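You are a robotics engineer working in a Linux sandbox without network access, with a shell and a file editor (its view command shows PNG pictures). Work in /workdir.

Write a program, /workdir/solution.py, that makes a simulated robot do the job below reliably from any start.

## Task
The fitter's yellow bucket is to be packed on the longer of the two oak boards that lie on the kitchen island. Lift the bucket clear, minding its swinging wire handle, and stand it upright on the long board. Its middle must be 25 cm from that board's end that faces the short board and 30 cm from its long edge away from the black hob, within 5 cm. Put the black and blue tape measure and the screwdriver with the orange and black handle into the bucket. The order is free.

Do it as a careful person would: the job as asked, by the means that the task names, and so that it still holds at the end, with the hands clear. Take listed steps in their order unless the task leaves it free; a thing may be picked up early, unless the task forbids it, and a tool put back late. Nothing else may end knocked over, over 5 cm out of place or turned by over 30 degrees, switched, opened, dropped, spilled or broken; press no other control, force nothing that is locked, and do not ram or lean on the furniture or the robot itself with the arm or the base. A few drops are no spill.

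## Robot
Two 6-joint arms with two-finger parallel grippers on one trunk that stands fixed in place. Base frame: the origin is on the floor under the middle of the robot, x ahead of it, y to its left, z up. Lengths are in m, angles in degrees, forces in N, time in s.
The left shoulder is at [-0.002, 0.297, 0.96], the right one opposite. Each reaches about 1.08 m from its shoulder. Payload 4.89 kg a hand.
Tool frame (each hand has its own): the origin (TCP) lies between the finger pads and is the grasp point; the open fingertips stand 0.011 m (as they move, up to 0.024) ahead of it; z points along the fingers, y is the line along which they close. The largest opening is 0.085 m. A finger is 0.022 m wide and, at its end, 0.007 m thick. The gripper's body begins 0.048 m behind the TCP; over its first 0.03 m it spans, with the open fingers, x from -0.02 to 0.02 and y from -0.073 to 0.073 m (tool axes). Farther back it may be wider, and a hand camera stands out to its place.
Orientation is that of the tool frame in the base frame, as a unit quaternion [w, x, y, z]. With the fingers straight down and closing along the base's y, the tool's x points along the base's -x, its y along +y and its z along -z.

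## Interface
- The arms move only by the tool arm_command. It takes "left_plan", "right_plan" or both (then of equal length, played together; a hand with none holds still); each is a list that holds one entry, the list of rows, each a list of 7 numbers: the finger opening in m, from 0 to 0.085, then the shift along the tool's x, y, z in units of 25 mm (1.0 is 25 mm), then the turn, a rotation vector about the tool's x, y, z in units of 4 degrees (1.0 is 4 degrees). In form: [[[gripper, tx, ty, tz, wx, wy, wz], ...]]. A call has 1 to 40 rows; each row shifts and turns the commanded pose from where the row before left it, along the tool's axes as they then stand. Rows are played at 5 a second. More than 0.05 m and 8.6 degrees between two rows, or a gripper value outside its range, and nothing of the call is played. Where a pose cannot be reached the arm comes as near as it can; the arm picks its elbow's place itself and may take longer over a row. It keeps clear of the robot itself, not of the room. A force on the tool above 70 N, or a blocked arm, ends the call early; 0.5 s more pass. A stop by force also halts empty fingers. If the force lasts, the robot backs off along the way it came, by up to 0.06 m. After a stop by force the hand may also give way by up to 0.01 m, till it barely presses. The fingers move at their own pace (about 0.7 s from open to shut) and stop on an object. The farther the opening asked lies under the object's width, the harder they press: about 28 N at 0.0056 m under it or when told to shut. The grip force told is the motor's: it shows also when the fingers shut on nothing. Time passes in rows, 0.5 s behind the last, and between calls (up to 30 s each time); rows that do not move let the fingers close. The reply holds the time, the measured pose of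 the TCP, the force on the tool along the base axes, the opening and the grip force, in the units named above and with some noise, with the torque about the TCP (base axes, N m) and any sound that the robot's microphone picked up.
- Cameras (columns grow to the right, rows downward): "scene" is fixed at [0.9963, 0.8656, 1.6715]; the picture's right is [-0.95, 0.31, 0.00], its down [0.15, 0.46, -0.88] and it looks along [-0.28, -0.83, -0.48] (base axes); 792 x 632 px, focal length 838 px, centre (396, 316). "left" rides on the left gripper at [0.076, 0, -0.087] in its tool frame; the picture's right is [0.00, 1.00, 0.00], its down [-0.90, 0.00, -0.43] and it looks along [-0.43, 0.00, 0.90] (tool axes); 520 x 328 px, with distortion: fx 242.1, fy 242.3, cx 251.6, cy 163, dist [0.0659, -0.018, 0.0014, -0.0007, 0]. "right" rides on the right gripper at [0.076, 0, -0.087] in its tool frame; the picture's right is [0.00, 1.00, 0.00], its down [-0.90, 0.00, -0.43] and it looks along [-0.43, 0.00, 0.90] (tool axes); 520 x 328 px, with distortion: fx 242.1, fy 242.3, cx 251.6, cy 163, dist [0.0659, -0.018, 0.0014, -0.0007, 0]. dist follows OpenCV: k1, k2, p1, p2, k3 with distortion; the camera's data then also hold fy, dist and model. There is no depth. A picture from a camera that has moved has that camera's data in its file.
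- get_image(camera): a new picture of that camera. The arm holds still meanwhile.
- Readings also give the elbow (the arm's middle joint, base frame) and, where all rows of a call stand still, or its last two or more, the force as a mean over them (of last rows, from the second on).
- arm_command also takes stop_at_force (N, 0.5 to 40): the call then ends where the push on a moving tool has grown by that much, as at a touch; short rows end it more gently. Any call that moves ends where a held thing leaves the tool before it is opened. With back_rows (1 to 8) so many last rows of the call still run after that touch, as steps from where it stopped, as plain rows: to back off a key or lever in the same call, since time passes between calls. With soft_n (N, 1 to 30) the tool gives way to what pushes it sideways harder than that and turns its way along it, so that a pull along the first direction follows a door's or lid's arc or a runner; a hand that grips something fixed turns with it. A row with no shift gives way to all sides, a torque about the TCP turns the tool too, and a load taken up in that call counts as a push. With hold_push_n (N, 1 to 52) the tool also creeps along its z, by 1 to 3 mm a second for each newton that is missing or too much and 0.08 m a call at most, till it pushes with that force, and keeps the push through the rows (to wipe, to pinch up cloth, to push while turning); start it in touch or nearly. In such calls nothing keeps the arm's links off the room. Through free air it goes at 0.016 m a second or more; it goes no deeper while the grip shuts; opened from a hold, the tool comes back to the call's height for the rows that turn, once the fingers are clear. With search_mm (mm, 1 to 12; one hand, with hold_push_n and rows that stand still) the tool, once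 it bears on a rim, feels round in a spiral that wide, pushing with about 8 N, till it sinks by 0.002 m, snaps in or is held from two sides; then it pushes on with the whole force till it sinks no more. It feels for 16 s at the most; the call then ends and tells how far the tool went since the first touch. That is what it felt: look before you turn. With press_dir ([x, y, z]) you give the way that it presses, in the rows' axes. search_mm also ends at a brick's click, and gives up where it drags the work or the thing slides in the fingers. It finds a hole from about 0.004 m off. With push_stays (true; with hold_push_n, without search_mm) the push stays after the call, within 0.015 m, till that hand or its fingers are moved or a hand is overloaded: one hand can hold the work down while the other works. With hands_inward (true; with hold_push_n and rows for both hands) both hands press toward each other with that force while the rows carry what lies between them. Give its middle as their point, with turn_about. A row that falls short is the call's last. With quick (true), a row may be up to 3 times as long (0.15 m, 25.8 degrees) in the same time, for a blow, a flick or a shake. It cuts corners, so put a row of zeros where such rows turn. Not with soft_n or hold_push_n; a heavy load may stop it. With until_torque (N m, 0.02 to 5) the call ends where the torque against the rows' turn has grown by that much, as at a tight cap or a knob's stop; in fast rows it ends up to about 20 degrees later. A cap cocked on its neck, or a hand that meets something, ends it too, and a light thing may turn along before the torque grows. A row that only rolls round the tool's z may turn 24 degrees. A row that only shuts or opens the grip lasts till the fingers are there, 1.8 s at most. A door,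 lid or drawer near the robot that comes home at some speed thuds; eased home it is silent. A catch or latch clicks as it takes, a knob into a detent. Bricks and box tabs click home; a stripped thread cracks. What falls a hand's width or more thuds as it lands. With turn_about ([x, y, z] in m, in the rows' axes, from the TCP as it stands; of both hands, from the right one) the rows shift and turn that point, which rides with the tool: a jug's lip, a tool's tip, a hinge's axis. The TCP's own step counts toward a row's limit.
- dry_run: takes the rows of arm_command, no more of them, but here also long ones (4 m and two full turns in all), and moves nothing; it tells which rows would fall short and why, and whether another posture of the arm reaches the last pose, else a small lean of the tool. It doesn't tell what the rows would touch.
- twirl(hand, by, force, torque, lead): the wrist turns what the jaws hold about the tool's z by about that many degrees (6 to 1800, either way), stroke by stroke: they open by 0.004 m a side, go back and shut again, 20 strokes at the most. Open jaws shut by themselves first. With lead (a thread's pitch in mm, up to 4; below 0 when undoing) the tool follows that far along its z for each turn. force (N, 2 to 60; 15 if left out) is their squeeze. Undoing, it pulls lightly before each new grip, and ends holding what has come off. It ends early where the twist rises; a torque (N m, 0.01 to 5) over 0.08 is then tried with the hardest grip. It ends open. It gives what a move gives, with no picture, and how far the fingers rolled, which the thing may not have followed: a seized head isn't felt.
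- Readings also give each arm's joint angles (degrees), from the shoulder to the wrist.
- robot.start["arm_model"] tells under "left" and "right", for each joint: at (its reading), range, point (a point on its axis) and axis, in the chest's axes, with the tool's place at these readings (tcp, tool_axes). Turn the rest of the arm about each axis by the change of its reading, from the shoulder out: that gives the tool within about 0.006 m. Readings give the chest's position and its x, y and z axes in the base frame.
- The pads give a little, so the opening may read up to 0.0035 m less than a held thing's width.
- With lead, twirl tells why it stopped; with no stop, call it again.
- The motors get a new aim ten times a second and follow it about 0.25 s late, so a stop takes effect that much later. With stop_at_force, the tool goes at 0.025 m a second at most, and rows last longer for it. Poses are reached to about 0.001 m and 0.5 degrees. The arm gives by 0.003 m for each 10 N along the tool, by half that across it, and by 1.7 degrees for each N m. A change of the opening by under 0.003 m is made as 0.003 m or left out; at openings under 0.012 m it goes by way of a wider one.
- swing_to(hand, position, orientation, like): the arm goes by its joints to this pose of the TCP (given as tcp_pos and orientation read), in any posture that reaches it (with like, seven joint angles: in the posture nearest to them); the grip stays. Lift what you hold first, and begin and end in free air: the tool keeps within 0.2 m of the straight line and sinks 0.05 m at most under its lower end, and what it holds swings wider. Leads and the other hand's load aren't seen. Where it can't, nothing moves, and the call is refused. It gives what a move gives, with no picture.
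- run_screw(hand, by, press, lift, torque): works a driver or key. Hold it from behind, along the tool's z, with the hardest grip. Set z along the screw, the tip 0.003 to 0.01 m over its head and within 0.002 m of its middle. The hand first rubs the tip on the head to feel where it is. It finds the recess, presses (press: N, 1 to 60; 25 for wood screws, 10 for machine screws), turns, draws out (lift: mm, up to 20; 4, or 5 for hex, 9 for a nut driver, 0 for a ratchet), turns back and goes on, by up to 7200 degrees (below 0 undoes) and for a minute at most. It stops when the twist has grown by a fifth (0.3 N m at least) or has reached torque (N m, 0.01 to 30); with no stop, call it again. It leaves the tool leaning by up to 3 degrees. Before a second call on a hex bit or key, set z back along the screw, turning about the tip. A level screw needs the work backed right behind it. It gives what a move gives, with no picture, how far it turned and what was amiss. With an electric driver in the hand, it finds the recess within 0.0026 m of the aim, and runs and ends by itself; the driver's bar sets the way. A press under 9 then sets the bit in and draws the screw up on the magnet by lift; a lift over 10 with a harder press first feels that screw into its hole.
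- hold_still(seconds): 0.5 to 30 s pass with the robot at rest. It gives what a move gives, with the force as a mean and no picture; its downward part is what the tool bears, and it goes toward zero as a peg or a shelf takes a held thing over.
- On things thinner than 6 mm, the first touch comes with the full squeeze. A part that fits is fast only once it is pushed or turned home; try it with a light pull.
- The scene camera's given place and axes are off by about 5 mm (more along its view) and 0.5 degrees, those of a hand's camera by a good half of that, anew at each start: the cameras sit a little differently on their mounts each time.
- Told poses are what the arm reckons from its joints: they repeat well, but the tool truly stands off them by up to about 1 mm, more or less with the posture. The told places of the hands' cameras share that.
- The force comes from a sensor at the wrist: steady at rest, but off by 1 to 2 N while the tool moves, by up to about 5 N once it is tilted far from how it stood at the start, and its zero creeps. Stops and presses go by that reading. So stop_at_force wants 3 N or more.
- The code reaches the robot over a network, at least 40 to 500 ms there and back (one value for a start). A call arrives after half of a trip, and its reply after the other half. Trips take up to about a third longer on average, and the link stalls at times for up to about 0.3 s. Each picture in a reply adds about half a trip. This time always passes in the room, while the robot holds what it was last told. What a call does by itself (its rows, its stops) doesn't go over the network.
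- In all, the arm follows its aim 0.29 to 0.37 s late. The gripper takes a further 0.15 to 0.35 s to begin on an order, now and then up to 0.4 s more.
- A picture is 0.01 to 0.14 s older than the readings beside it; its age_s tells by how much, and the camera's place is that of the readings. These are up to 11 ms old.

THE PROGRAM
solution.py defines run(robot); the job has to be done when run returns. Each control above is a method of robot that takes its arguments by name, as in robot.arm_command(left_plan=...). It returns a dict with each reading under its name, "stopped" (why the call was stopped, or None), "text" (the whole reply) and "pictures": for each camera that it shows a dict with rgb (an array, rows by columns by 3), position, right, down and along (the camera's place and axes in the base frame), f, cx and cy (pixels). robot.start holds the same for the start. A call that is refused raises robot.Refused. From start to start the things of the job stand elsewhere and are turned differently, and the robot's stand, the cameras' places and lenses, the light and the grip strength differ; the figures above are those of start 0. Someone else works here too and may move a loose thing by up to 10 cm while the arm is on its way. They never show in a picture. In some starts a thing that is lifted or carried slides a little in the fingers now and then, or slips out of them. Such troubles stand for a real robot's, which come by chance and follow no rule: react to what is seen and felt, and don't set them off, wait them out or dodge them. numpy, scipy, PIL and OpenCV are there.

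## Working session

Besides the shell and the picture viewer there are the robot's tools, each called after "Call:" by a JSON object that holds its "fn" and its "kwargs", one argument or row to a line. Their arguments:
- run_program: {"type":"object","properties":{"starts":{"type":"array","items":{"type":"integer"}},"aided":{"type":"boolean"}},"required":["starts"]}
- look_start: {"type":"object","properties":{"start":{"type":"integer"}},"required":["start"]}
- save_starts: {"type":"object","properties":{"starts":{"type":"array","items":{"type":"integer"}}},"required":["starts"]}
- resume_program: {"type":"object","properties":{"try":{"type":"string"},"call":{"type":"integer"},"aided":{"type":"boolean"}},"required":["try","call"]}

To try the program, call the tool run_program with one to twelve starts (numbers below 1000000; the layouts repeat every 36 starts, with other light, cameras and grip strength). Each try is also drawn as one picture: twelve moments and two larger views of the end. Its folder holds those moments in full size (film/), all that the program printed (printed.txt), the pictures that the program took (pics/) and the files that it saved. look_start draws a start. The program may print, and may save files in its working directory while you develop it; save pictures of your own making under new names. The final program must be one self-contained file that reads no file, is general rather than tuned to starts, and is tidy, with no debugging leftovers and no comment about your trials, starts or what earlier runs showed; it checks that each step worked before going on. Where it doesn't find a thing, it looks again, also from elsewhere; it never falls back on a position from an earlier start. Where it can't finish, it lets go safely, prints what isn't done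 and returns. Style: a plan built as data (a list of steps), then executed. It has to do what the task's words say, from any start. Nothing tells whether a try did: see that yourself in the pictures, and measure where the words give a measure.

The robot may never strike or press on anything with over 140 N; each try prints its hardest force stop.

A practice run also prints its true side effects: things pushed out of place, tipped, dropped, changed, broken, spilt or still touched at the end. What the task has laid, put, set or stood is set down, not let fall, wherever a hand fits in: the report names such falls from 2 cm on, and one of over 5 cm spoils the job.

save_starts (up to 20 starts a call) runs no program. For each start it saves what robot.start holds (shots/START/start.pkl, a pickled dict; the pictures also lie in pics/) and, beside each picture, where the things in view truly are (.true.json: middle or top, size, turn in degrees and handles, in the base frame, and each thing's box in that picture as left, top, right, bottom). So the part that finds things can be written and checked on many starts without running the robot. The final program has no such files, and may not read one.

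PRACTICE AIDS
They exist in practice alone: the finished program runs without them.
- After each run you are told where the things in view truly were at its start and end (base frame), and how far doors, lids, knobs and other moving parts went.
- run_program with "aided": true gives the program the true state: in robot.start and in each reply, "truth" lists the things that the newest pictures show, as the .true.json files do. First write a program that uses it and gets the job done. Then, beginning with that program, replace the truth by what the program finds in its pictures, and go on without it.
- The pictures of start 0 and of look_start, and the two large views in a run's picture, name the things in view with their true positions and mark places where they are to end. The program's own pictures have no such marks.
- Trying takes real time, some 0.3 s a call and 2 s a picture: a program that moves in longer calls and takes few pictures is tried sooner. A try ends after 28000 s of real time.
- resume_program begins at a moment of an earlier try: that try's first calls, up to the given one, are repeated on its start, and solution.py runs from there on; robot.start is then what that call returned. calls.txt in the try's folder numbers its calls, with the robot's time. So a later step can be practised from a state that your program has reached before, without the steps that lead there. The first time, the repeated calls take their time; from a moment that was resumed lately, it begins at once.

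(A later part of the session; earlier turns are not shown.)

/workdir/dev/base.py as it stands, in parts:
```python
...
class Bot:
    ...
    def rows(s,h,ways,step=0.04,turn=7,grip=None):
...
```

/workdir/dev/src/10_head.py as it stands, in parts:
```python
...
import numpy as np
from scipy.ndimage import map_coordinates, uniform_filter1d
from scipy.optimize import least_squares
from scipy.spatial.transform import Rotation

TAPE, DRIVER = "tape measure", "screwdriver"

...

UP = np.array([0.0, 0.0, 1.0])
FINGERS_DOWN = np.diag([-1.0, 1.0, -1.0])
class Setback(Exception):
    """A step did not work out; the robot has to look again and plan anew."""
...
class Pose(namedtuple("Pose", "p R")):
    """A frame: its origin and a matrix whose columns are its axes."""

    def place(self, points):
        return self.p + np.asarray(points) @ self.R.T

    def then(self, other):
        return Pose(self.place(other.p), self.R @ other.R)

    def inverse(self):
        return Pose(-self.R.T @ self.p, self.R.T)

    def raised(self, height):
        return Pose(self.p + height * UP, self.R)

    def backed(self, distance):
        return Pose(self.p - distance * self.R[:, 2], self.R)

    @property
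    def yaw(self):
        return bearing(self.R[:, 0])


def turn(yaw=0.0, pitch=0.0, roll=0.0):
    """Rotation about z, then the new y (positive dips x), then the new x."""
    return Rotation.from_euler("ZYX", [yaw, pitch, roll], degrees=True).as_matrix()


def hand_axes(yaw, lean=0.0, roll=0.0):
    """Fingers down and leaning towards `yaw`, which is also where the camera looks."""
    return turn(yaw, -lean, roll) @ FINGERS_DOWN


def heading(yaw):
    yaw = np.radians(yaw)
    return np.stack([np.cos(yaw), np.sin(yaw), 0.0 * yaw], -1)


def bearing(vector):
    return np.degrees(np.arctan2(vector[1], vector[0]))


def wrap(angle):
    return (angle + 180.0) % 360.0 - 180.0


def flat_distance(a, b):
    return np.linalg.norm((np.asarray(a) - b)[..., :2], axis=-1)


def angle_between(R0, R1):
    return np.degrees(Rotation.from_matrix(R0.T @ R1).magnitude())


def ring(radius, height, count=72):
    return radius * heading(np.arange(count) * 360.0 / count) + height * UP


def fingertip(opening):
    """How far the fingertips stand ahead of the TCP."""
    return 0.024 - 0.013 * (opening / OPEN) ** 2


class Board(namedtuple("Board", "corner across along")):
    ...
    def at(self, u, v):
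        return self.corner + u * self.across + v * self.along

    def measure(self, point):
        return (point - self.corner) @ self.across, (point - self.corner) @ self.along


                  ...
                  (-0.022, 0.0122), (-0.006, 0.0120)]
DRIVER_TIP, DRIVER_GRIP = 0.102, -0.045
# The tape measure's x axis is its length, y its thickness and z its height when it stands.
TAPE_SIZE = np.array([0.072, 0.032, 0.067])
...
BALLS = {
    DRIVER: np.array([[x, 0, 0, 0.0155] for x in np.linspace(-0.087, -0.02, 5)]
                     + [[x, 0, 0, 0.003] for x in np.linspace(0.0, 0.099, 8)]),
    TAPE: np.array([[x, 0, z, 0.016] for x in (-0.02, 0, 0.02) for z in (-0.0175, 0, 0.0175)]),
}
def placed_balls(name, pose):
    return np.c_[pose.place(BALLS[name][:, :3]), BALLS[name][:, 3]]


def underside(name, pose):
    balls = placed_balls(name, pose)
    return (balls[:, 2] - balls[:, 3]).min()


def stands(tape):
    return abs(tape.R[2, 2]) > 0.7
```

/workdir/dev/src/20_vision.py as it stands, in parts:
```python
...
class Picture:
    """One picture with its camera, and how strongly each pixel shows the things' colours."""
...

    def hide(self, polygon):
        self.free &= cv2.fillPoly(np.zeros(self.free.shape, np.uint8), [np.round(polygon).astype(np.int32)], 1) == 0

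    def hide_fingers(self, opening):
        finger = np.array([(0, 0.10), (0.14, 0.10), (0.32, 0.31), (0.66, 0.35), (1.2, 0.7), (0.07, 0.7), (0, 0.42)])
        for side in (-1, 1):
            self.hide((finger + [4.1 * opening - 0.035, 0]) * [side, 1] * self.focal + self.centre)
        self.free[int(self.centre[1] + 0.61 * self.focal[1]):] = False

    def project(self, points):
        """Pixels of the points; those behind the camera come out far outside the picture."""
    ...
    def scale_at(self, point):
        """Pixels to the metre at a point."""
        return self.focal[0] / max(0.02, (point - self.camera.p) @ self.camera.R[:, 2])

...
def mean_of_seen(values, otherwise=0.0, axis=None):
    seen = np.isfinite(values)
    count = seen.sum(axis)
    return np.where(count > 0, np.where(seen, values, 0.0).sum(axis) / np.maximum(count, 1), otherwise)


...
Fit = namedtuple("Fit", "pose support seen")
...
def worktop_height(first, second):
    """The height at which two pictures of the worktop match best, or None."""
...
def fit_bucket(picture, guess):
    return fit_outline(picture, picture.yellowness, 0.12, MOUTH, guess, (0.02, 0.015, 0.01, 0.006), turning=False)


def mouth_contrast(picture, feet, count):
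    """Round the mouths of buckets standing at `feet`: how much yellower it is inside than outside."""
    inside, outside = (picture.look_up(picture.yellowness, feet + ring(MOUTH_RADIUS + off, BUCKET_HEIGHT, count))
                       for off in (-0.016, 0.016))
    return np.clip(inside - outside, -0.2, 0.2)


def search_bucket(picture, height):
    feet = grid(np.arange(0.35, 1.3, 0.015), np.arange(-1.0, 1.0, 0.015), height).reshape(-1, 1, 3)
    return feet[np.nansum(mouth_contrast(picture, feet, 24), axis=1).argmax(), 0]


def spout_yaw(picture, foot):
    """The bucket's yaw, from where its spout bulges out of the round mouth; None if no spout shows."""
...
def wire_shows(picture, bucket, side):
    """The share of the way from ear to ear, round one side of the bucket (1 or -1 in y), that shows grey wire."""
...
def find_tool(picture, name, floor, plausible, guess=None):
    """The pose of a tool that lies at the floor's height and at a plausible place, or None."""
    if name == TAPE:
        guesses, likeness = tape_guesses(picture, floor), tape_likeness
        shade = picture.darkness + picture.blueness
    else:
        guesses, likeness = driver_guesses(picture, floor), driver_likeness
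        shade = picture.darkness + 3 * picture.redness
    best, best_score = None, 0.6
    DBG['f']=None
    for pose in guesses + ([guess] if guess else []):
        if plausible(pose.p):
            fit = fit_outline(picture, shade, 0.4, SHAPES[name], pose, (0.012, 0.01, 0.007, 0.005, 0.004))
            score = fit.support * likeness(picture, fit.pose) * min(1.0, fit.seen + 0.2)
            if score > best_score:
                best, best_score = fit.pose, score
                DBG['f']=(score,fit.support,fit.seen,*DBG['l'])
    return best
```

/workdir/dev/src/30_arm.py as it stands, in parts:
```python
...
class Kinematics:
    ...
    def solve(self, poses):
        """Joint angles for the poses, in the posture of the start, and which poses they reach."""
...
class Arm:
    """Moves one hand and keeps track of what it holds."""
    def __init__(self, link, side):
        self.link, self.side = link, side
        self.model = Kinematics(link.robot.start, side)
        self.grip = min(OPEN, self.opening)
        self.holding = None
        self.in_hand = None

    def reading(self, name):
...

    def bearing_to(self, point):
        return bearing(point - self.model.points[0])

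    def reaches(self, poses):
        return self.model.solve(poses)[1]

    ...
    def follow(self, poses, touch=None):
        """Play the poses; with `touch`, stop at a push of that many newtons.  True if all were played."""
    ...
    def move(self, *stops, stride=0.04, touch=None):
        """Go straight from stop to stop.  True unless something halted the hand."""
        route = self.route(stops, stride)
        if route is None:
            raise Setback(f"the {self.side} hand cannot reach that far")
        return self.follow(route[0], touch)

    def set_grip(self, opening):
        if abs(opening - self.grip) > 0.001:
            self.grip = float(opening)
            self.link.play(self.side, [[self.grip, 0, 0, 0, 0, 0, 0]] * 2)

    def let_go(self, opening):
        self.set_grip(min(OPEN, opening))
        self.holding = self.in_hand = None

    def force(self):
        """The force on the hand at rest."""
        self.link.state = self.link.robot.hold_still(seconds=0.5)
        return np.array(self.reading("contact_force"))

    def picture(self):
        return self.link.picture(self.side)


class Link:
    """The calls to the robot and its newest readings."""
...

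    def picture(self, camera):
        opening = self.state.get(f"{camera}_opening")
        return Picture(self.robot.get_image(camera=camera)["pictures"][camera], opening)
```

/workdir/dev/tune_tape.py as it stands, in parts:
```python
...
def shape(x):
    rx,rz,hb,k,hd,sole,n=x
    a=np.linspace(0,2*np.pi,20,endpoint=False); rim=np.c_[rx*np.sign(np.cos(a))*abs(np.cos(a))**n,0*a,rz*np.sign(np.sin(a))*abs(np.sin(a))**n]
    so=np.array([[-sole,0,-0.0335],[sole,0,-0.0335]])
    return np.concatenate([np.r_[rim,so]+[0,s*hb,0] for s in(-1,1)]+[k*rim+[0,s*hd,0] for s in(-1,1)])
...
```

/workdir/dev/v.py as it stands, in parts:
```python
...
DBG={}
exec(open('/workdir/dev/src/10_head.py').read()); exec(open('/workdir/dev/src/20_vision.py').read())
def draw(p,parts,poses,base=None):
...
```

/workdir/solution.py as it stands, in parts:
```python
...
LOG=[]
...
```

```bash
cd /workdir && cp -r dev/src dev/src_v1 && python3 - <<'E'
import re
# ---- head
h=open('dev/src/10_head.py').read()
h=h.replace('''from scipy.ndimage import map_coordinates, uniform_filter1d
from scipy.optimize import least_squares
''','''from scipy.ndimage import map_coordinates
''')
a=h.index('TAPE, DRIVER = '); b=h.index('UP = np.array')
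h=h[:a]+'''BUCKET, TAPE, DRIVER = "bucket", "tape measure", "screwdriver"
ROUNDS = 9

# Places on the boards: (from the long edge away from the hob, from the long board's end at the short board).
GOAL, GOAL_SLACK = (0.30, 0.25), 0.025
LOADING_PLACES = [(0.15, 0.25), (0.15, 0.22), (0.15, 0.19), (0.15, 0.16), (0.13, 0.14)]
WAITING_PLACES = [GOAL, (0.30, 0.12), (0.30, 0.45), (0.15, 0.45), (0.15, 0.11)]
ASIDE = {DRIVER: [(0.21, 0.54), (0.23, 0.62), (0.16, 0.68), (0.33, 0.58), (0.16, 0.84)],
         TAPE: [(0.16, 0.73), (0.14, 0.82), (0.26, 0.76), (0.12, 0.60), (0.10, 0.50)]}
TOUCH_PLACES = [(0.14, 0.45), (0.14, 0.65), (0.14, 0.25), (0.12, 0.85)]
LOOKING_PLACES = {BUCKET: [(0.28, -0.33), (0.25, 0.2), (0.25, 0.65)],
                  TAPE: [(0.22, 0.3), (0.22, 0.7), (0.2, 0.0), (0.45, 0.4), (0.22, -0.35), (0.22, 1.0)]}
LOOKING_PLACES[DRIVER] = LOOKING_PLACES[TAPE]
BOARD_DEPTH = 0.68

# Where the right hand stands for a first look at the island.
SURVEY_POINTS = [(0.39, -0.17, 1.36), (0.44, -0.38, 1.33), (0.30, -0.22, 1.38), (0.47, -0.12, 1.32), (0.34, -0.45, 1.36)]

# The bucket, from the middle of its foot.  Its x axis runs through the handle's ears, its y axis to the spout.
BUCKET_HEIGHT, BUCKET_FLOOR = 0.265, 0.004
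FOOT_RADIUS, WALL_RADIUS, MOUTH_RADIUS, SPOUT_RADIUS = 0.102, 0.132, 0.137, 0.149
WIRE_RADIUS, WIRE_HEIGHT = 0.147, 0.248
PINCH_DEPTH, PINCH_RADIUS, PINCH_LEAN, PINCH_OPENING, PINCH_HOVER = 0.042, 0.130, 8.0, 0.06, 0.075
LIFT_HEIGHT, CARRY_HEIGHT = 0.065, 0.045

# The hand, in tool axes.
OPEN, HOVER = 0.085, 0.10
CAMERA_PLACE = np.array([0.076, 0.0, -0.087])

'''+h[b:]
h=h.replace("DRIVER_TIP, DRIVER_GRIP = 0.102, -0.045","DRIVER_GRIP = -0.045")
h=h.replace('''def fingertip(''','''def distance_to_way(point, start, end):
    run = (end - start) * [1, 1, 0]
    return flat_distance(point, start + np.clip((point - start) @ run / (run @ run + 1e-9), 0, 1) * run)


def fingertip(''')
open('dev/src/10_head.py','w').write(h)

# ---- vision
s=open('dev/src/20_vision.py').read()
s=s.replace('''    def hide(self, polygon):
        self.free &= cv2.fillPoly(np.zeros(self.free.shape, np.uint8), [np.round(polygon).astype(np.int32)], 1) == 0
''','''    def within(self, polygon):
        corners = np.round(np.clip(polygon, -5000, 5000)).astype(np.int32)
        return cv2.fillPoly(np.zeros(self.free.shape, np.uint8), [corners], 1) > 0

    def hide_balls(self, balls):
        for *middle, radius in balls:
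            middle = np.array(middle)
            self.free &= ~self.within(self.project(middle) + ring(radius + 0.007, 0, 16)[:, :2] * self.scale_at(middle))
''')
s=s.replace("self.hide((finger + [4.1 * opening - 0.035, 0]) * [side, 1] * self.focal + self.centre)","self.free &= ~self.within((finger + [4.1 * opening - 0.035, 0]) * [side, 1] * self.focal + self.centre)")
s=s.replace('''    for pose in guesses + ([guess] if guess else []):''','''    for pose in ([guess] if guess else []) + guesses:''')
s=s.replace('''min(1.0, fit.seen + 0.2)
            if score > best_score:''','''min(1.0, fit.seen + 0.25) + 0.08 * (pose is guess)
            if score > best_score and plausible(fit.pose.p):''')
open('dev/src/20_vision.py','w').write(s)

# ---- arm
m=open('dev/src/30_arm.py').read()
m=m.replace('''        self.holding = None
        self.in_hand = None
''','''        self.holding = self.in_hand = self.held_width = None
''')
m=m.replace('''    def bearing_to(self''','''    @property
    def still_holds(self):
        if self.holding == BUCKET:
            return self.opening > 0.004
        return self.holding is not None and self.opening > 0.6 * self.held_width

    def bearing_to(self''')
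m=m.replace('''    def set_grip(self''','''    def draw_back(self, distance):
        """Draw the fingers off what they have touched, as far as the arm's reach allows."""
        here = self.pose
        for share, way in product((1.0, 0.75, 0.5, 0.25), (here.backed, here.raised)):
            if self.route([way(share * distance)], 0.02):
                self.move(way(share * distance), stride=0.02)
                return

    def lower(self, pose, touch):
        """Go down to the pose, the last of the way gently, unless something is touched before."""
        if self.move(pose.raised(0.02), stride=0.008, touch=touch + 1):
            self.move(pose.raised(-0.003), stride=0.003, touch=touch)

    def set_grip(self''')
m=m.replace("self.holding = self.in_hand = None\n\n    def force","self.holding = self.in_hand = self.held_width = None\n\n    def force")
m=m.replace('''        return self.link.picture(self.side)
''','''        picture = Picture(self.link.robot.get_image(camera=self.side)["pictures"][self.side], self.opening)
        if self.holding in BALLS:
            picture.hide_balls(placed_balls(self.holding, self.pose.then(self.in_hand)))
        return picture
''')
m=m[:m.index('\n    def picture(self, camera)')]
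open('dev/src/30_arm.py','w').write(m)
E
cat > dev/src/40_job.py <<'E'

# ---------------------------------------------------------------- what is known of the worktop

def bucket_gap(bucket, centres, radii):
    """How far balls are from the bucket's wall and from its handle."""
    r, z = flat_distance(centres, bucket.p) - FOOT_RADIUS, centres[..., 2] - bucket.p[2]
    run = np.array([WALL_RADIUS - FOOT_RADIUS, BUCKET_HEIGHT - 0.005])
    t = np.clip((r * run[0] + z * run[1]) / (run @ run), 0, 1)
    wall = np.hypot(r - t * run[0], z - t * run[1]) - 0.005
    wire = np.hypot(r + FOOT_RADIUS - WIRE_RADIUS, z - WIRE_HEIGHT + 0.003) - 0.011
    return np.minimum(wall, wire) - radii


def balls_gap(balls, centres, radii):
    return (np.linalg.norm(centres[..., None, :] - balls[:, :3], axis=-1) - balls[:, 3]).min(-1) - radii


class Job:
    """The two arms, and where the things were last seen."""

    def __init__(self, robot):
        link = Link(robot)
        self.left, self.right = Arm(link, "left"), Arm(link, "right")
        self.board = None
        self.overviews = []
        self.board_felt = False
        self.bucket = None
        self.handle_side = None   # 1 if the wire rests on the spout's side, -1 if opposite it
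        self.tools = {}           # the poses of the tools outside the bucket
        self.packed = {}          # the poses of those inside it, in the bucket's frame

    @property
    def floor(self):
        return self.board.corner[2]

    def other(self, arm):
        return self.right if arm is self.left else self.left

    def nearer_arm(self, point):
        return self.left if point[1] > 0.08 else self.right

    def clearance(self, arm, q, opening=None, ignore=(), with_load=True):
        """For each set of joint angles, how near the arm and its load come to the things."""
        centres, radii = arm.model.balls(q, arm.opening if opening is None else opening,
                                         arm.load if with_load else None)
        gaps = [np.ones(centres.shape[:2])]
        if self.board and "board" not in ignore:
            gaps.append(centres[..., 2] - radii - self.floor)
        if self.bucket:
            gaps.append(bucket_gap(self.bucket, centres, radii))
        for name, pose in self.tools.items():
            if name not in ignore and name != arm.holding:
                gaps.append(balls_gap(placed_balls(name, pose), centres, radii))
        return np.min(gaps, axis=(0, 2))

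    def free_route(self, arm, goal, stride=0.04):
        """The simplest way to the goal that keeps clear of everything, or None."""
        here = arm.pose
        options = [[goal]]
        for rise in (0.0, 0.05, 0.12, 0.2, 0.27):
            top = max(here.p[2], goal.p[2]) + rise
            options.append([here.raised(top - here.p[2]), goal.raised(top - goal.p[2]), goal])
        for radius, height in ((0.68, 1.24), (0.6, 1.27), (0.45, 1.32)):
            high = [Pose(np.r_[arm.model.points[0][:2], height] + radius * heading(arm.bearing_to(end.p)), end.R)
                    for end in (here, goal)]
            options += [[high[0], goal], [high[1], goal], high + [goal], [here.raised(0.1)] + high + [goal]]
        for stops in options:
            stops = [b for a, b in zip([here] + stops, stops)
                     if b is goal or np.linalg.norm(a.p - b.p) > 0.002 or angle_between(a.R, b.R) > 1]
            route = arm.route(stops, stride)
            if route:
                gaps = self.clearance(arm, route[1])
                if gaps.min() > min(0.025, gaps[0] - 0.002, gaps[-1] - 0.002):
                    return route[0]
        return None

    def travel(self, arm, goal, stride=0.04):
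        poses = self.free_route(arm, goal, stride)
        if poses is None:
            raise Setback(f"the {arm.side} hand has no free way")
        if not arm.follow(poses):
            check_hold(arm)
            raise Setback(f"the {arm.side} hand was halted on its way")

    def view(self, arm, target, distance, slant, swing=0.0):
        """A picture of the target from that far, the line of sight slanted away from the arm; or None."""
        self.park(self.other(arm))
        yaw = arm.bearing_to(target) + swing
        poses = []
        for extra, farther in product(range(0, 40, 5), (0.0, 0.06)):
            R = hand_axes(yaw, slant + extra - 16.0)
            sight = turn(yaw, 90.0 - slant - extra)[:, 0]
            poses.append(Pose(target - (distance + farther) * sight - R @ CAMERA_PLACE, R))
        q, reached = arm.model.solve(poses)
        usable = reached & (self.clearance(arm, q, OPEN) > 0.03)
        for pose in [pose for pose, ok in zip(poses, usable) if ok][:4]:
            if self.free_route(arm, pose):
                self.travel(arm, pose)
                if not arm.holding:
                    arm.set_grip(OPEN)
                return arm.picture()
        return None

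    def park(self, arm):
        outward = 10.0 if arm is self.left else -25.0
        place = np.r_[arm.model.points[0][:2], 1.35] + 0.38 * heading(outward)
        if np.linalg.norm(arm.pose.p - place) > 0.02:
            self.travel(arm, Pose(place, hand_axes(outward)))

    def loading_place(self):
        """The spot on the long board, well in the right hand's reach, that the left hand still gets to."""
        feet = [self.board.at(*place) for place in LOADING_PLACES]
        pinches = [pinch_pose(foot, self.left.bearing_to(foot) + 210.0).raised(0.07) for foot in feet]
        return next((foot for foot, ok in zip(feet, self.left.reaches(pinches)) if ok), feet[-1])


def check_hold(arm):
    if arm.holding and not arm.still_holds:
        raise Setback(f"the {arm.holding} has slipped out of the {arm.side} hand")


# ---------------------------------------------------------------- looking and feeling

def locate_board(job):
    """Find the long board in pairs of pictures from the right hand."""
    job.park(job.left)
    pictures = []
    for point in SURVEY_POINTS:
        job.travel(job.right, Pose(np.array(point), hand_axes(0.0)))
        job.right.set_grip(OPEN)
        pictures = pictures[-1:] + [job.right.picture()]
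        height = worktop_height(*pictures) if len(pictures) == 2 else None
        job.board = find_board(pictures, height) if height else None
        if job.board:
            job.overviews = pictures
            return
    raise Setback("the boards are not to be seen")


def feel_board(job):
    """Touch the long board lightly at a free spot to learn its exact height."""
    arm = job.right
    job.park(job.left)
    for place in TOUCH_PLACES:
        spot = job.board.at(*place)
        pose = Pose(spot + fingertip(OPEN) * UP, hand_axes(arm.bearing_to(spot)))
        q, reached = arm.model.solve([pose])
        if not reached[0] or job.clearance(arm, q, OPEN, ignore=("board",))[0] < 0.05:
            continue
        job.travel(arm, pose.raised(HOVER))
        arm.set_grip(OPEN)
        touched = not arm.move(pose.raised(0.015), stride=0.008, touch=4)
        touched = touched or not arm.move(pose.raised(-0.025), stride=0.003, touch=4)
        rise = arm.pose.p[2] - pose.p[2]
        arm.draw_back(HOVER)
        board = find_board(job.overviews, job.floor + rise) if touched and abs(rise) < 0.02 else None
        if board:
            job.board, job.board_felt, job.bucket = board, True, job.bucket.raised(rise)
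            job.tools = {name: tool.raised(rise) for name, tool in job.tools.items()}
            return
    job.board = None
    raise Setback("the board is not at the height at which it was seen")


def spot_bucket(job, picture):
    """Update the bucket's pose from a picture that shows its mouth; False if it shows none."""
    axes = job.bucket.R if job.bucket else np.eye(3)
    fit = fit_bucket(picture, job.bucket) if job.bucket else Fit(None, 0.0, 0.0)
    if fit.support < 0.72 or fit.seen < 0.12:
        fit = fit_bucket(picture, Pose(search_bucket(picture, job.floor), axes))
        if fit.support < 0.72 or fit.seen < 0.3:
            return False
    yaw = spout_yaw(picture, fit.pose.p)
    if yaw is not None:
        fit = fit_bucket(picture, Pose(fit.pose.p, turn(yaw)))
        wire = {side: wire_shows(picture, fit.pose, side) for side in (-1, 1)}
        if abs(wire[1] - wire[-1]) > 0.12:
            job.handle_side = max(wire, key=wire.get)
    job.bucket = fit.pose
    return True


def locate_bucket(job, arm=None):
    """Look for the bucket where it was, then along the boards, till its place and its handle's side are known."""
    for place in ([None] if job.bucket else []) + LOOKING_PLACES[BUCKET]:
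        target = job.bucket.p if place is None else job.board.at(*place)
        for swing in (0.0, -30.0, 30.0):
            picture = job.view(arm or job.nearer_arm(target), target + 0.2 * UP, 0.42, 35.0, swing)
            if picture and spot_bucket(job, picture):
                target = job.bucket.p
                if job.handle_side:
                    return
    raise Setback("no upright bucket is to be seen")


def spot_tool(job, name, picture):
    """Update a tool's pose from a picture that shows it on the boards; False if it does not."""
    def on_boards(point):
        return -0.04 < job.board.measure(point)[0] < BOARD_DEPTH and flat_distance(point, job.bucket.p) > FOOT_RADIUS

    pose = find_tool(picture, name, job.floor, on_boards, job.tools.get(name))
    if pose:
        job.tools[name] = pose
        job.packed.pop(name, None)
    return pose is not None


def look_into_bucket(job, names):
    """Look for these tools on the bucket's floor; returns those that are seen there."""
    seen = []
    for swing in (0.0, -35.0, 35.0):
        picture = job.view(job.nearer_arm(job.bucket.p), job.bucket.p, 0.43, 9.0, swing)
        if not picture or not spot_bucket(job, picture):
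            locate_bucket(job)
            continue
        picture.free &= picture.within(picture.project(job.bucket.place(ring(WALL_RADIUS - 0.004, BUCKET_HEIGHT))))
        for name in set(names) - set(seen):
            room = 0.045 if name == DRIVER else FOOT_RADIUS
            guess = job.bucket.then(job.packed[name]) if name in job.packed else None
            pose = find_tool(picture, name, job.floor + 0.008, lambda p: flat_distance(p, job.bucket.p) < room, guess)
            if pose:
                job.packed[name] = job.bucket.inverse().then(pose)
                job.tools.pop(name, None)
                seen.append(name)
        if len(seen) == len(names):
            break
    return seen


def locate_tool(job, name):
    """Look for a tool where it was, in the bucket and along the boards; forget its place if it is nowhere."""
    def looks(targets, swings):
        return any(picture and spot_tool(job, name, picture) for picture in (
            job.view(job.nearer_arm(target), target, 0.42, 15.0, swing) for swing, target in product(swings, targets)))

    last = [job.tools[name].p] if name in job.tools else []
    places = [job.board.at(*place) for place in LOOKING_PLACES[name]]
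    if not (looks(last, (0.0,)) or looks(places[:1], (0.0,)) or look_into_bucket(job, [name])
            or looks(last, (-45.0, 45.0)) or looks(places[1:], (0.0,)) or looks(places, (-45.0,))):
        job.tools.pop(name, None)


def locate_tools(job):
    """Find both tools, from the first pictures if they show them."""
    for name in (TAPE, DRIVER):
        known = name in job.packed and look_into_bucket(job, [name])
        if not known and not job.board_felt:
            known = any(spot_tool(job, name, picture) for picture in job.overviews)
        if not known:
            locate_tool(job, name)


# ---------------------------------------------------------------- handling the tools

def grasp_poses(name, tool, board_height, lean):
    """Ways to take a tool, the best first, and its width between the fingers.

    `lean` is the wished lean of the fingers towards the tool's x axis.
    """
    if name == DRIVER:
        width, spot, tip_height, roll_cost = 0.031, tool.place([DRIVER_GRIP, 0, 0]), 0.004, 0.6
    elif stands(tool):
        width, spot, tip_height, roll_cost = TAPE_SIZE[1], tool.p, 0.032, 3.0
    else:
        width, spot, tip_height, roll_cost = TAPE_SIZE[2], tool.p, 0.005, 3.0
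    found = []
    for flip, pitch, roll in product((0, 180), range(-30, 31, 5), range(-30, 31, 5)):
        R = turn(tool.yaw, 0, roll) @ turn(0, -pitch) @ turn(flip) @ FINGERS_DOWN
        corner = 0.011 * abs(R[2, 0]) + (width / 2 + 0.007) * abs(R[2, 1])
        depth = (spot[2] - board_height - tip_height - corner) / -R[2, 2]
        tcp = spot + (depth - fingertip(width)) * R[:, 2]
        if name == TAPE or depth > 0.003:
            found.append((abs(pitch - lean) + roll_cost * abs(roll) + flip / 12, Pose(tcp, R)))
    return [pose for _, pose in sorted(found, key=lambda item: item[0])], width


def choose_grasp(job, name, lean=0.0):
    """The best grasp that the right hand reaches without touching anything else, and the tool's width in it."""
    poses, width = grasp_poses(name, job.tools[name], job.floor, lean)
    usable = np.ones(len(poses), bool)
    for stage in ([pose.raised(0.06) for pose in poses], [pose.backed(HOVER) for pose in poses], poses):
        q, reached = job.right.model.solve(stage)
        usable &= reached & (np.abs(q[:, 5]) < np.radians(158))
        usable &= job.clearance(job.right, q, OPEN, ignore=(name, "board")) > 0.006
    return poses[int(np.argmax(usable))] if usable.any() else None, width


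def same_place(name, before, after):
    period = 360.0 if name == DRIVER else 180.0
    turned = abs((after.yaw - before.yaw + period / 2) % period - period / 2)
    return flat_distance(before.p, after.p) < 0.012 and (turned < 10 or name == TAPE and not stands(after))


def squared(name, in_hand):
    """A tool's pose in the hand once the fingers have lined it up between them."""
    across = in_hand.R[1] * [0, 1, 1]
    if name == TAPE:
        across = np.where(np.abs(across) == np.abs(across).max(), across, 0.0)
    axis = np.cross(in_hand.R @ across / np.linalg.norm(across), [0, 1, 0])
    return Pose(in_hand.p * [1, 0, 1], Rotation.from_rotvec(axis).as_matrix() @ in_hand.R)


def pick_up(job, name, lean):
    """Take a tool with the right hand and lift it a little, looking at each stage whether it has been moved."""
    arm = job.right
    for _ in range(7):
        if name not in job.tools:
            raise Setback(f"the {name} no longer lies on the boards")
        grasp, width = choose_grasp(job, name, lean)
        if grasp is None:
            raise Setback(f"the {name} lies where the hand cannot take it")
        job.park(job.left)
        job.travel(arm, grasp.backed(HOVER))
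        arm.set_grip(OPEN)
        if not spot_tool(job, name, arm.picture()):
            locate_tool(job, name)
            continue
        grasp, width = choose_grasp(job, name, lean)
        if (grasp is None or np.linalg.norm(grasp.backed(HOVER).p - arm.pose.p) > 0.025
                or angle_between(grasp.R, arm.pose.R) > 15):
            continue
        aimed = job.tools[name]
        arrived = arm.move(grasp.backed(0.07), grasp, stride=0.01, touch=5)
        if arrived and spot_tool(job, name, arm.picture()) and same_place(name, aimed, job.tools[name]):
            arm.set_grip(0.0)
            if abs(arm.opening - width) < 0.3 * width:
                arm.holding, arm.held_width = name, arm.opening
                arm.in_hand = squared(name, arm.pose.inverse().then(job.tools[name]))
                lifted = arm.move(arm.pose.raised(0.05), stride=0.015)
                check_hold(arm)
                if not lifted:
                    raise Setback(f"the {name} did not come up with the hand")
                return
            arm.set_grip(OPEN)
        arm.draw_back(np.linalg.norm(grasp.backed(HOVER).p - arm.pose.p))
    raise Setback(f"the {name} could not be taken")


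def lay_down(job, name):
    """Lay the held tool at a free spot out of the bucket's way, pointing away from the arm."""
    arm, lying = job.right, job.tools[name]
    for place, off, flip in product(ASIDE[name], (0, 20, -20, 40, -40, 60, -60), (0,) if name == DRIVER else (0, 180)):
        spot = job.board.at(*place)
        laid = Pose(np.r_[spot[:2], lying.p[2]], turn(arm.bearing_to(spot) + off + flip - lying.yaw) @ lying.R)
        down = laid.then(arm.in_hand.inverse())
        q, reached = arm.model.solve([down, down.backed(0.07)])
        if (reached.all() and job.clearance(arm, q, OPEN, ignore=("board",)).min() > 0.05
                and job.free_route(arm, down.raised(0.05), 0.03)):
            break
    else:
        raise Setback(f"there is no place to lay the {name}")
    job.travel(arm, down.raised(0.05), 0.03)
    check_hold(arm)
    arm.lower(down, 4)
    check_hold(arm)
    if arm.pose.p[2] > down.p[2] + 0.02:
        arm.move(down.raised(0.08), stride=0.015)
        raise Setback(f"something lies where the {name} was to be laid")
    job.tools[name] = laid
    arm.let_go(OPEN)
    arm.draw_back(HOVER)


def lay_aside(job, name):
    pick_up(job, name, 0.0)
    lay_down(job, name)
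    if not spot_tool(job, name, job.right.picture()):
        locate_tool(job, name)


def fits(job, name, pose):
    balls = placed_balls(name, pose)
    gaps = [bucket_gap(job.bucket, balls[:, :3], balls[:, 3])]
    gaps += [balls_gap(placed_balls(other, job.bucket.then(there)), balls[:, :3], balls[:, 3])
             for other, there in job.packed.items()]
    return np.min(gaps) > 0.008


def resting_poses(job, name, held):
    """Poses of a tool that touches the bucket's floor, each with how far it would still settle."""
    middle, found = job.bucket.p, []
    roll = np.degrees(np.arctan2(held.R[2, 1], held.R[2, 2]))
    if name == DRIVER:
        for yaw, pitch, side in product(range(0, 360, 15), (6, 10, 14, 18), (-14, -7, 0, 7, 14)):
            found.append((Pose(middle, turn(yaw, pitch, roll + side)), 0.0015 * (pitch - 6) + 0.0001 * abs(side)))
    else:
        for where, out, yaw, pitch in product(range(0, 360, 15), (0.03, 0.04, 0.05), range(0, 360, 15), (-8, 0, 8)):
            found.append((Pose(middle + out * heading(where), turn(yaw, pitch, 90 * round(roll / 90))),
                          0.0004 * abs(pitch)))
    found = [(pose.raised(middle[2] + BUCKET_FLOOR - underside(name, pose)), settle) for pose, settle in found]
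    return [(pose, settle) for pose, settle in found if name == DRIVER or fits(job, name, pose)]


def way_into_bucket(job, arm, name):
    """Three poses that take the held tool from above the rim to the bucket's floor."""
    options = resting_poses(job, name, arm.pose.then(arm.in_hand))
    hands = [pose.then(arm.in_hand.inverse()) for pose, _ in options]
    reached = arm.reaches(hands) if hands else []
    options = [(hand.raised(short), settle + 2 * short) for hand, (_, settle), ok in zip(hands, options, reached)
               if ok for short in (0.0, 0.004, 0.008, 0.013, 0.02, 0.03)]
    if options:
        q, reached = arm.model.solve([hand for hand, _ in options])
        gaps = job.clearance(arm, q, arm.opening + 0.015, ignore=("board",), with_load=False)
        costs = np.array([cost for _, cost in options]) - 0.7 * np.minimum(gaps, 0.018)
        rim = job.bucket.p[2] + BUCKET_HEIGHT
        for index in [i for i in np.argsort(costs) if reached[i] and gaps[i] > 0.009][:25]:
            bottom = options[index][0]
            inside = bottom.raised(rim - 0.06 - bottom.p[2])
            lean = Rotation.from_rotvec(np.cross(bottom.R[:, 2], -UP))
            for upright in (0.0, 0.4, 0.8, 1.2):
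                above = Pose(bottom.p, (lean ** upright).as_matrix() @ bottom.R)
                above = above.raised(rim + 0.025 - underside(name, above.then(arm.in_hand)))
                route = arm.route([inside, bottom], 0.02, start=above) if arm.reaches([above])[0] else None
                if route and job.clearance(arm, route[1], ignore=("board",), with_load=False).min() > 0.008:
                    return above, inside, bottom
    raise Setback(f"the hand finds no way into the bucket with the {name}")


def lower_into_bucket(job, name):
    """One try at setting the held tool on the bucket's floor; the hand ends above the rim."""
    arm, aimed = job.right, job.bucket
    way = way_into_bucket(job, arm, name)
    job.travel(arm, way[0], 0.03)
    check_hold(arm)
    if not spot_bucket(job, arm.picture()):
        locate_bucket(job, arm)
    if flat_distance(job.bucket.p, aimed.p) > 0.012 or np.linalg.norm(arm.pose.p - way[0].p) > 0.01:
        return
    above, inside, bottom = (Pose(pose.p + job.bucket.p - aimed.p, pose.R) for pose in way)
    if arm.move(inside, stride=0.008, touch=5):
        arm.lower(bottom, 4)
    if arm.still_holds and arm.pose.p[2] < bottom.p[2] + 0.02:
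        job.packed[name] = job.bucket.inverse().then(arm.pose.then(arm.in_hand))
        del job.tools[name]
        arm.let_go(arm.opening + 0.013)
    arm.move(*([inside] if arm.pose.p[2] < inside.p[2] else []), above, stride=0.02)
    check_hold(arm)


def pack(job, name):
    """Take a tool, set it down on the bucket's floor and see that it lies there."""
    if name not in job.tools:
        raise Setback(f"the {name} no longer lies on the boards")
    tool = job.tools[name]
    pick_up(job, name, -12.0 if name == DRIVER else -15.0 * np.sign(tool.R[:, 0] @ heading(job.right.bearing_to(tool.p))))
    for _ in range(4):
        lower_into_bucket(job, name)
        if not job.right.holding:
            break
    else:
        raise Setback(f"the {name} did not get down into the bucket")
    if not look_into_bucket(job, [name]):
        raise Setback(f"the {name} is not to be seen in the bucket")


# ---------------------------------------------------------------- handling the bucket

def pinch_pose(foot, direction):
    """The hand astride the bucket's wall, on the side of it that faces `direction`."""
    tcp = foot + PINCH_RADIUS * heading(direction) + (BUCKET_HEIGHT - PINCH_DEPTH) * UP
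    return Pose(tcp, turn(direction, PINCH_LEAN) @ hand_axes(-90.0))


def choose_carry(job, place):
    """Pinches at the bucket and at the place, and the arm for them; they keep off the handle, ears and spout."""
    best = None
    for arm in (job.left, job.right):
        facing = [arm.bearing_to(foot) + 180.0 for foot in (job.bucket.p, place)]
        options = []
        for sector, swing in product((140, 150, 130, 120, 160, 40, 30, 50, 60, 20), range(-60, 61, 10)):
            start = job.bucket.yaw - job.handle_side * sector
            cost = abs(wrap(start - facing[0])) / 3 + min(abs(sector - 140), abs(sector - 40))
            if arm is job.left:
                cost += abs(wrap(start + swing - facing[1] - 30.0))
            else:
                cost += abs(wrap(start + swing - facing[1])) / 3 + abs(swing) / 2
            options.append((cost, pinch_pose(job.bucket.p, start), pinch_pose(place, start + swing)))
        usable = np.all([arm.reaches([option[end].raised(LIFT_HEIGHT) for option in options]) for end in (1, 2)], 0)
        for option, ok in zip(options, usable):
            if ok and (best is None or option[0] < best[0]):
                best = (*option, arm)
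    if best is None:
        raise Setback("neither hand reaches both the bucket and its place")
    return best[1:]


def over_pinch(arm, pinch):
    """The pose from which the fingers go down astride the wall, leaning more where the reach asks it."""
    poses = [Pose(pinch.backed(PINCH_HOVER).p, pinch.R @ turn(0, 0, lean)) for lean in (0, 6, 12, 18)]
    return poses[int(np.argmax(arm.reaches(poses)))]


def take_bucket(job, place):
    """Pinch the bucket's wall, deep enough that it hangs level; returns the arm and its poses here and there."""
    for _ in range(5):
        pinch, end, arm = choose_carry(job, place)
        job.park(job.other(arm))
        job.travel(arm, over_pinch(arm, pinch))
        arm.set_grip(OPEN)
        aimed = job.bucket
        if spot_bucket(job, arm.picture()) and flat_distance(aimed.p, job.bucket.p) < 0.018:
            job.bucket = Pose((aimed.p + job.bucket.p) / 2, aimed.R)
            pinch = Pose(pinch.p + job.bucket.p - aimed.p, pinch.R)
            arm.set_grip(PINCH_OPENING)
            if (arm.move(pinch.backed(0.04), pinch, stride=0.008, touch=6)
                    and mean_of_seen(mouth_contrast(arm.picture(), job.bucket.p, 180)) > 0.055):
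                arm.set_grip(0.0)
                if 0.004 < arm.opening < 0.021:
                    arm.holding = BUCKET
                    return arm, pinch, end
                arm.set_grip(PINCH_OPENING)
            arm.move(over_pinch(arm, pinch), stride=0.015)
        locate_bucket(job, arm)
    raise Setback("the bucket could not be taken")


def set_bucket_down(job, arm):
    """Lower the bucket where it hangs until it stands flat, and draw the fingers off it."""
    direction = bearing(arm.pose.R[:, 1] * np.sign(arm.pose.R[:, 1] @ (arm.pose.p - job.bucket.p)))
    job.bucket = Pose(np.r_[arm.pose.p[:2], job.floor] - PINCH_RADIUS * heading(direction), job.bucket.R)
    pinch = pinch_pose(job.bucket.p, direction)
    for _ in range(4):
        if not arm.still_holds or arm.move(pinch.raised(-0.002), stride=0.004, touch=10):
            break
        if arm.pose.p[2] < pinch.p[2] + 0.004 or arm.force()[2] > 8.0:
            break
    arm.let_go(PINCH_OPENING)
    arm.move(over_pinch(arm, pinch), stride=0.015)


def carry_bucket(job, place):
    """Lift the bucket clear, carry it low over the boards and stand it at the place."""
    if tools_in_the_way(job, place):
        raise Setback("a tool lies in the bucket's way")
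    arm, pinch, end = take_bucket(job, place)
    hanging = pinch.inverse().then(job.bucket)
    lifted = arm.move(pinch.raised(LIFT_HEIGHT), stride=0.01)
    check_hold(arm)
    if not lifted or arm.force()[2] > -2.0:
        raise Setback("the bucket did not come up with the hand")
    carried = arm.move(end.raised(CARRY_HEIGHT), stride=0.022)
    hung = arm.pose.then(hanging)
    job.bucket = Pose(np.r_[hung.p[:2], job.floor], turn(hung.yaw))
    check_hold(arm)
    if not carried:
        raise Setback("the bucket was halted on its way")
    set_bucket_down(job, arm)
    locate_bucket(job)
    if flat_distance(job.bucket.p, place) > GOAL_SLACK:
        raise Setback("the bucket does not stand where it was to")


def tools_in_the_way(job, place, start=None):
    """The tools that lie on or by the bucket's way to the place."""
    start = job.bucket.p if start is None else start
    ahead = start + 0.04 * (place - start) / (np.linalg.norm(place - start) + 1e-9)
    return [name for name, pose in job.tools.items()
            if min(distance_to_way(ball[:3], ahead, place) - ball[3] for ball in placed_balls(name, pose)) < FOOT_RADIUS + 0.015]
E
cat > dev/src/50_plan.py <<'E'


# ---------------------------------------------------------------- the plan

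Step = namedtuple("Step", "words action arguments")


def free_hands(job):
    """Set down whatever a hand still holds, and note where a thing that slipped must have fallen."""
    for arm in (job.left, job.right):
        name = arm.holding
        if name == BUCKET:
            set_bucket_down(job, arm)
        elif name and arm.still_holds:
            lay_down(job, name)
        elif name:
            lying = job.tools[name]
            job.tools[name] = Pose(np.r_[arm.pose.then(arm.in_hand).p[:2], lying.p[2]], lying.R)
            arm.let_go(arm.grip)


def inspect(job):
    """See the tools in the bucket and the bucket at its place."""
    for name in set(job.packed) - set(look_into_bucket(job, list(job.packed))):
        locate_tool(job, name)
    if shortcomings(job):
        raise Setback("the job is not yet as asked")


def park_hands(job):
    for arm in sorted((job.left, job.right), key=lambda arm: -arm.pose.p[0]):
        job.park(arm)


def shortcomings(job):
    faults = [f"the {name} is not in the bucket" for name in (TAPE, DRIVER) if name not in job.packed]
    if not (job.board and job.bucket and flat_distance(job.bucket.p, job.board.at(*GOAL)) <= GOAL_SLACK + 0.01):
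        faults.append("the bucket does not stand at its place on the long board")
    return faults


def survey_plan(job):
    """The steps that find out how things stand."""
    plan = [Step("free the hands", free_hands, ())]
    if not job.board:
        plan.append(Step("find the boards", locate_board, ()))
    plan += [Step("find the bucket", locate_bucket, ()), Step("find the tools", locate_tools, ())]
    if not job.board_felt:
        plan.append(Step("feel the board's height", feel_board, ()))
    return plan


def work_plan(job):
    """The steps that are left to do, as things stand."""
    plan, stand = [], job.bucket.p
    loading, goal = job.loading_place(), job.board.at(*GOAL)
    if any(choose_grasp(job, name)[0] is None and flat_distance(pose.p, stand) < 0.3 for name, pose in job.tools.items()):
        free = [place for place in (job.board.at(*place) for place in WAITING_PLACES) if not tools_in_the_way(job, place)]
        if free:
            stand = max(free, key=lambda place: min(flat_distance(pose.p, place) for pose in job.tools.values()))
            plan.append(Step("lift the bucket away from the tools", carry_bucket, (stand,)))
    if job.tools and flat_distance(stand, loading) > 0.035:
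        for name in (TAPE, DRIVER):
            if name in job.tools and flat_distance(job.tools[name].p, job.board.at(*ASIDE[name][0])) > 0.05:
                plan.append(Step(f"lay the {name} aside", lay_aside, (name,)))
        stand = loading
        plan.append(Step("lift the bucket to the long board's near corner", carry_bucket, (loading,)))
    plan += [Step(f"put the {name} into the bucket", pack, (name,)) for name in (DRIVER, TAPE) if name in job.tools]
    if flat_distance(stand, goal) > GOAL_SLACK:
        plan.append(Step("lift the bucket to its place", carry_bucket, (goal,)))
    return plan + [Step("look the job over", inspect, ())]


def execute(job, plan):
    """Do the steps in their order; False as soon as one does not work out."""
    for step in plan:
        try:
            step.action(job, *step.arguments)
        except (Setback, job.right.link.robot.Refused) as trouble:
            print(f"Could not {step.words}: {trouble}.")
            return False
    return True


def run(robot):
    job = Job(robot)
    for _ in range(ROUNDS):
        if execute(job, survey_plan(job)) and execute(job, work_plan(job)):
            break
    for step in (Step("free the hands", free_hands, ()), Step("draw the hands back", park_hands, ())):
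        execute(job, [step])
    faults = shortcomings(job)
    print("Not done: " + "; ".join(faults) + "." if faults else "The packed bucket stands at its place.")
E
cat > dev/aid.py <<'E'

# ---- development only: a log of calls, pictures and the finders' errors
import pickle,builtins,sys
DBG={}; LOG=[]; TR={}
def log(*a):
    with open('log.txt','a') as f: builtins.print(*a,file=f)
def print(*a): builtins.print(*a); log('!!',*a)
_picture=Arm.picture
def picture(self):
    rb=self.link.robot; got={}
    class Spy:
        def get_image(s,camera): got.update(rb.get_image(camera=camera)); return got
    self.link.robot=Spy()
    try: p=_picture(self)
    finally: self.link.robot=rb
    p.truth={t['name']:t for t in got.get('truth',[])}; TR.update(p.truth)
    f=sys._getframe(); names=[]
    while f and len(names)<8: names.append(f.f_code.co_name); f=f.f_back
    n=len(LOG); LOG.append(n); p.n=n
    pickle.dump(dict(pic=got['pictures'][self.side],cam=self.side,opening=self.opening,truth=p.truth,who=names,state={k:v for k,v in self.link.state.items() if k.startswith(self.side)}),open(f'v{n:03d}.pkl','wb'))
    log('  pic',n,self.side,[x for x in names[1:] if x not in('picture','run','execute','<genexpr>')][:3],{k[:6]:(t['centre'],t['yaw'],t.get('tilt'),t.get('foot_top_z')) for k,t in p.truth.items() if k in('bucket','tape measure','cross screwdriver')})
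    return p
Arm.picture=picture
_play=Link.play
def _p(self,side,rows,**o):
    r=_play(self,side,rows,**o); s=self.state
    if r or o or len(rows)==2 and not any(rows[0][1:]): log('  t',s['t'],side,s[side+'_tcp_pos'],'F',s[side+'_contact_force'],'w',s[side+'_opening'],o,(r or '')[:110])
    if 'out of reach' in s['text']: log('  REACH',[l for l in s['text'].split('\n') if 'reach' in l])
    return r
Link.play=_p
_ft=find_tool
def find_tool(picture,name,*a):
    r=_ft(picture,name,*a); t=picture.truth.get({TAPE:'tape measure',DRIVER:'cross screwdriver'}[name]); e=''
    if r and t:
        c=np.array(t['centre']); y=t['yaw'] if name==TAPE else bearing(c-t['handles'][0]); per=180 if name==TAPE else 360
        e=f'err {flat_distance(r.p,c)*1e3:.0f}mm {abs((r.yaw-y+per/2)%per-per/2):.0f}deg'
    log('   see',picture.n,name,r and r.p.round(3),r and round(r.yaw),'lying' if r and name==TAPE and not stands(r) else '',e,DBG['f'] and np.round(DBG['f'],2)); return r
_sb=spot_bucket
def spot_bucket(job,picture):
    r=_sb(job,picture); t=picture.truth.get('bucket')
    log('   see',picture.n,'bucket',r and job.bucket.p.round(3),r and round(job.bucket.yaw),job.handle_side,r and t and f"err {flat_distance(job.bucket.p,t['centre'])*1e3:.0f}mm {abs(wrap(job.bucket.yaw-t['yaw'])):.0f}deg"); return r
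_fb=find_board
def find_board(p,h):
    b=_fb(p,h); t=TR.get('long oak board')
    log('   see board',b and b.corner.round(4),b and round(bearing(b.across),1),DBG.get('h'),DBG.get('e'),b and t and ((b.corner-t['top']-[-0.335,0.531,0])*1e3).round(1)); return b
_ex=execute
def execute(job,plan):
    def logged(s): return Step(s.words,lambda j,*a:(log('==',s.words,j.right.link.state['t']),s.action(j,*a)),s.arguments)
    return _ex(job,[logged(s) for s in plan])
E
cat > dev/build.sh <<'E'
#!/bin/bash
# build.sh dev | final
cd /workdir; S="dev/src/10_head.py dev/src/20_vision.py dev/src/30_arm.py dev/src/40_job.py dev/src/50_plan.py"
if [ "$1" = final ]; then cat $S | grep -v "DBG\[" > solution.py; else cat $S dev/aid.py $2 > solution.py; fi
python3 -m py_compile solution.py && wc -l solution.py
E
chmod +x dev/build.sh; dev/build.sh dev; python3 -m pyflakes solution.py 2>&1 | head
```

```text
1395 solution.py
python3.13: No module named pyflakes
```

Call:
{"fn": "run_program", "kwargs": {
  "starts": [1,11],
  "aided": true
}}

```text
start 1: the program ran to its end; ended at 281 s after 104 calls; force stops 0; side effects: none; picture: runs/010_start1/film.png
truly, at the start (base frame, m): bucket middle [0.85, 0.34, 1.036], turned 0.0 degrees; long oak board top [0.9, -0.466, 0.904], turned -90.0 degrees; tape measure middle [0.7, -0.12, 0.937], turned 161.0 degrees; cross screwdriver middle [0.716, -0.236, 0.919], turned -147.0 degrees
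truly, at the end (base frame, m): bucket middle [0.861, -0.193, 1.036], turned 32.0 degrees; long oak board top [0.9, -0.466, 0.904], turned -90.0 degrees
truly, parts that move: bucket handle turns from 93 (shut) to -93 (open) degrees: 93 at the start, 93 to 93 on the way, 93 at the end
The packed bucket stands at its place.

start 11: the program ran to its end; ended at 570 s after 247 calls; force stops 0; side effects: none; picture: runs/010_start11/film.png
truly, at the start (base frame, m): bucket middle [0.8, 0.34, 1.036], turned 0.0 degrees; long oak board top [0.85, -0.466, 0.904], turned -90.0 degrees; tape measure middle [0.801, -0.034, 0.937], turned -69.0 degrees; cross screwdriver middle [0.611, -0.006, 0.919], turned -75.0 degrees
truly, at the end (base frame, m): bucket middle [0.811, -0.194, 1.036], turned 9.0 degrees; long oak board top [0.85, -0.466, 0.904], turned -90.0 degrees
truly, parts that move: bucket handle turns from 93 (shut) to -93 (open) degrees: 93 at the start, 93 to 93 on the way, 93 at the end; middle island door turns from 0 (shut) to 100 (open) degrees: 0 at the start, 0 to 0 on the way, 0 at the end
Could not find the bucket: no upright bucket is to be seen.
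Could not find the bucket: no upright bucket is to be seen.
Could not lay the tape measure aside: the tape measure did not come up with the hand.
Could not free the hands: the tape measure has slipped out of the right hand.
Could not lay the screwdriver aside: the screwdriver has slipped out of the right hand.
Could not lay the screwdriver aside: the screwdriver has slipped out of the right hand.
Could not put the screwdriver into the bucket: the screwdriver has slipped out of the right hand.
The packed bucket stands at its place.
```

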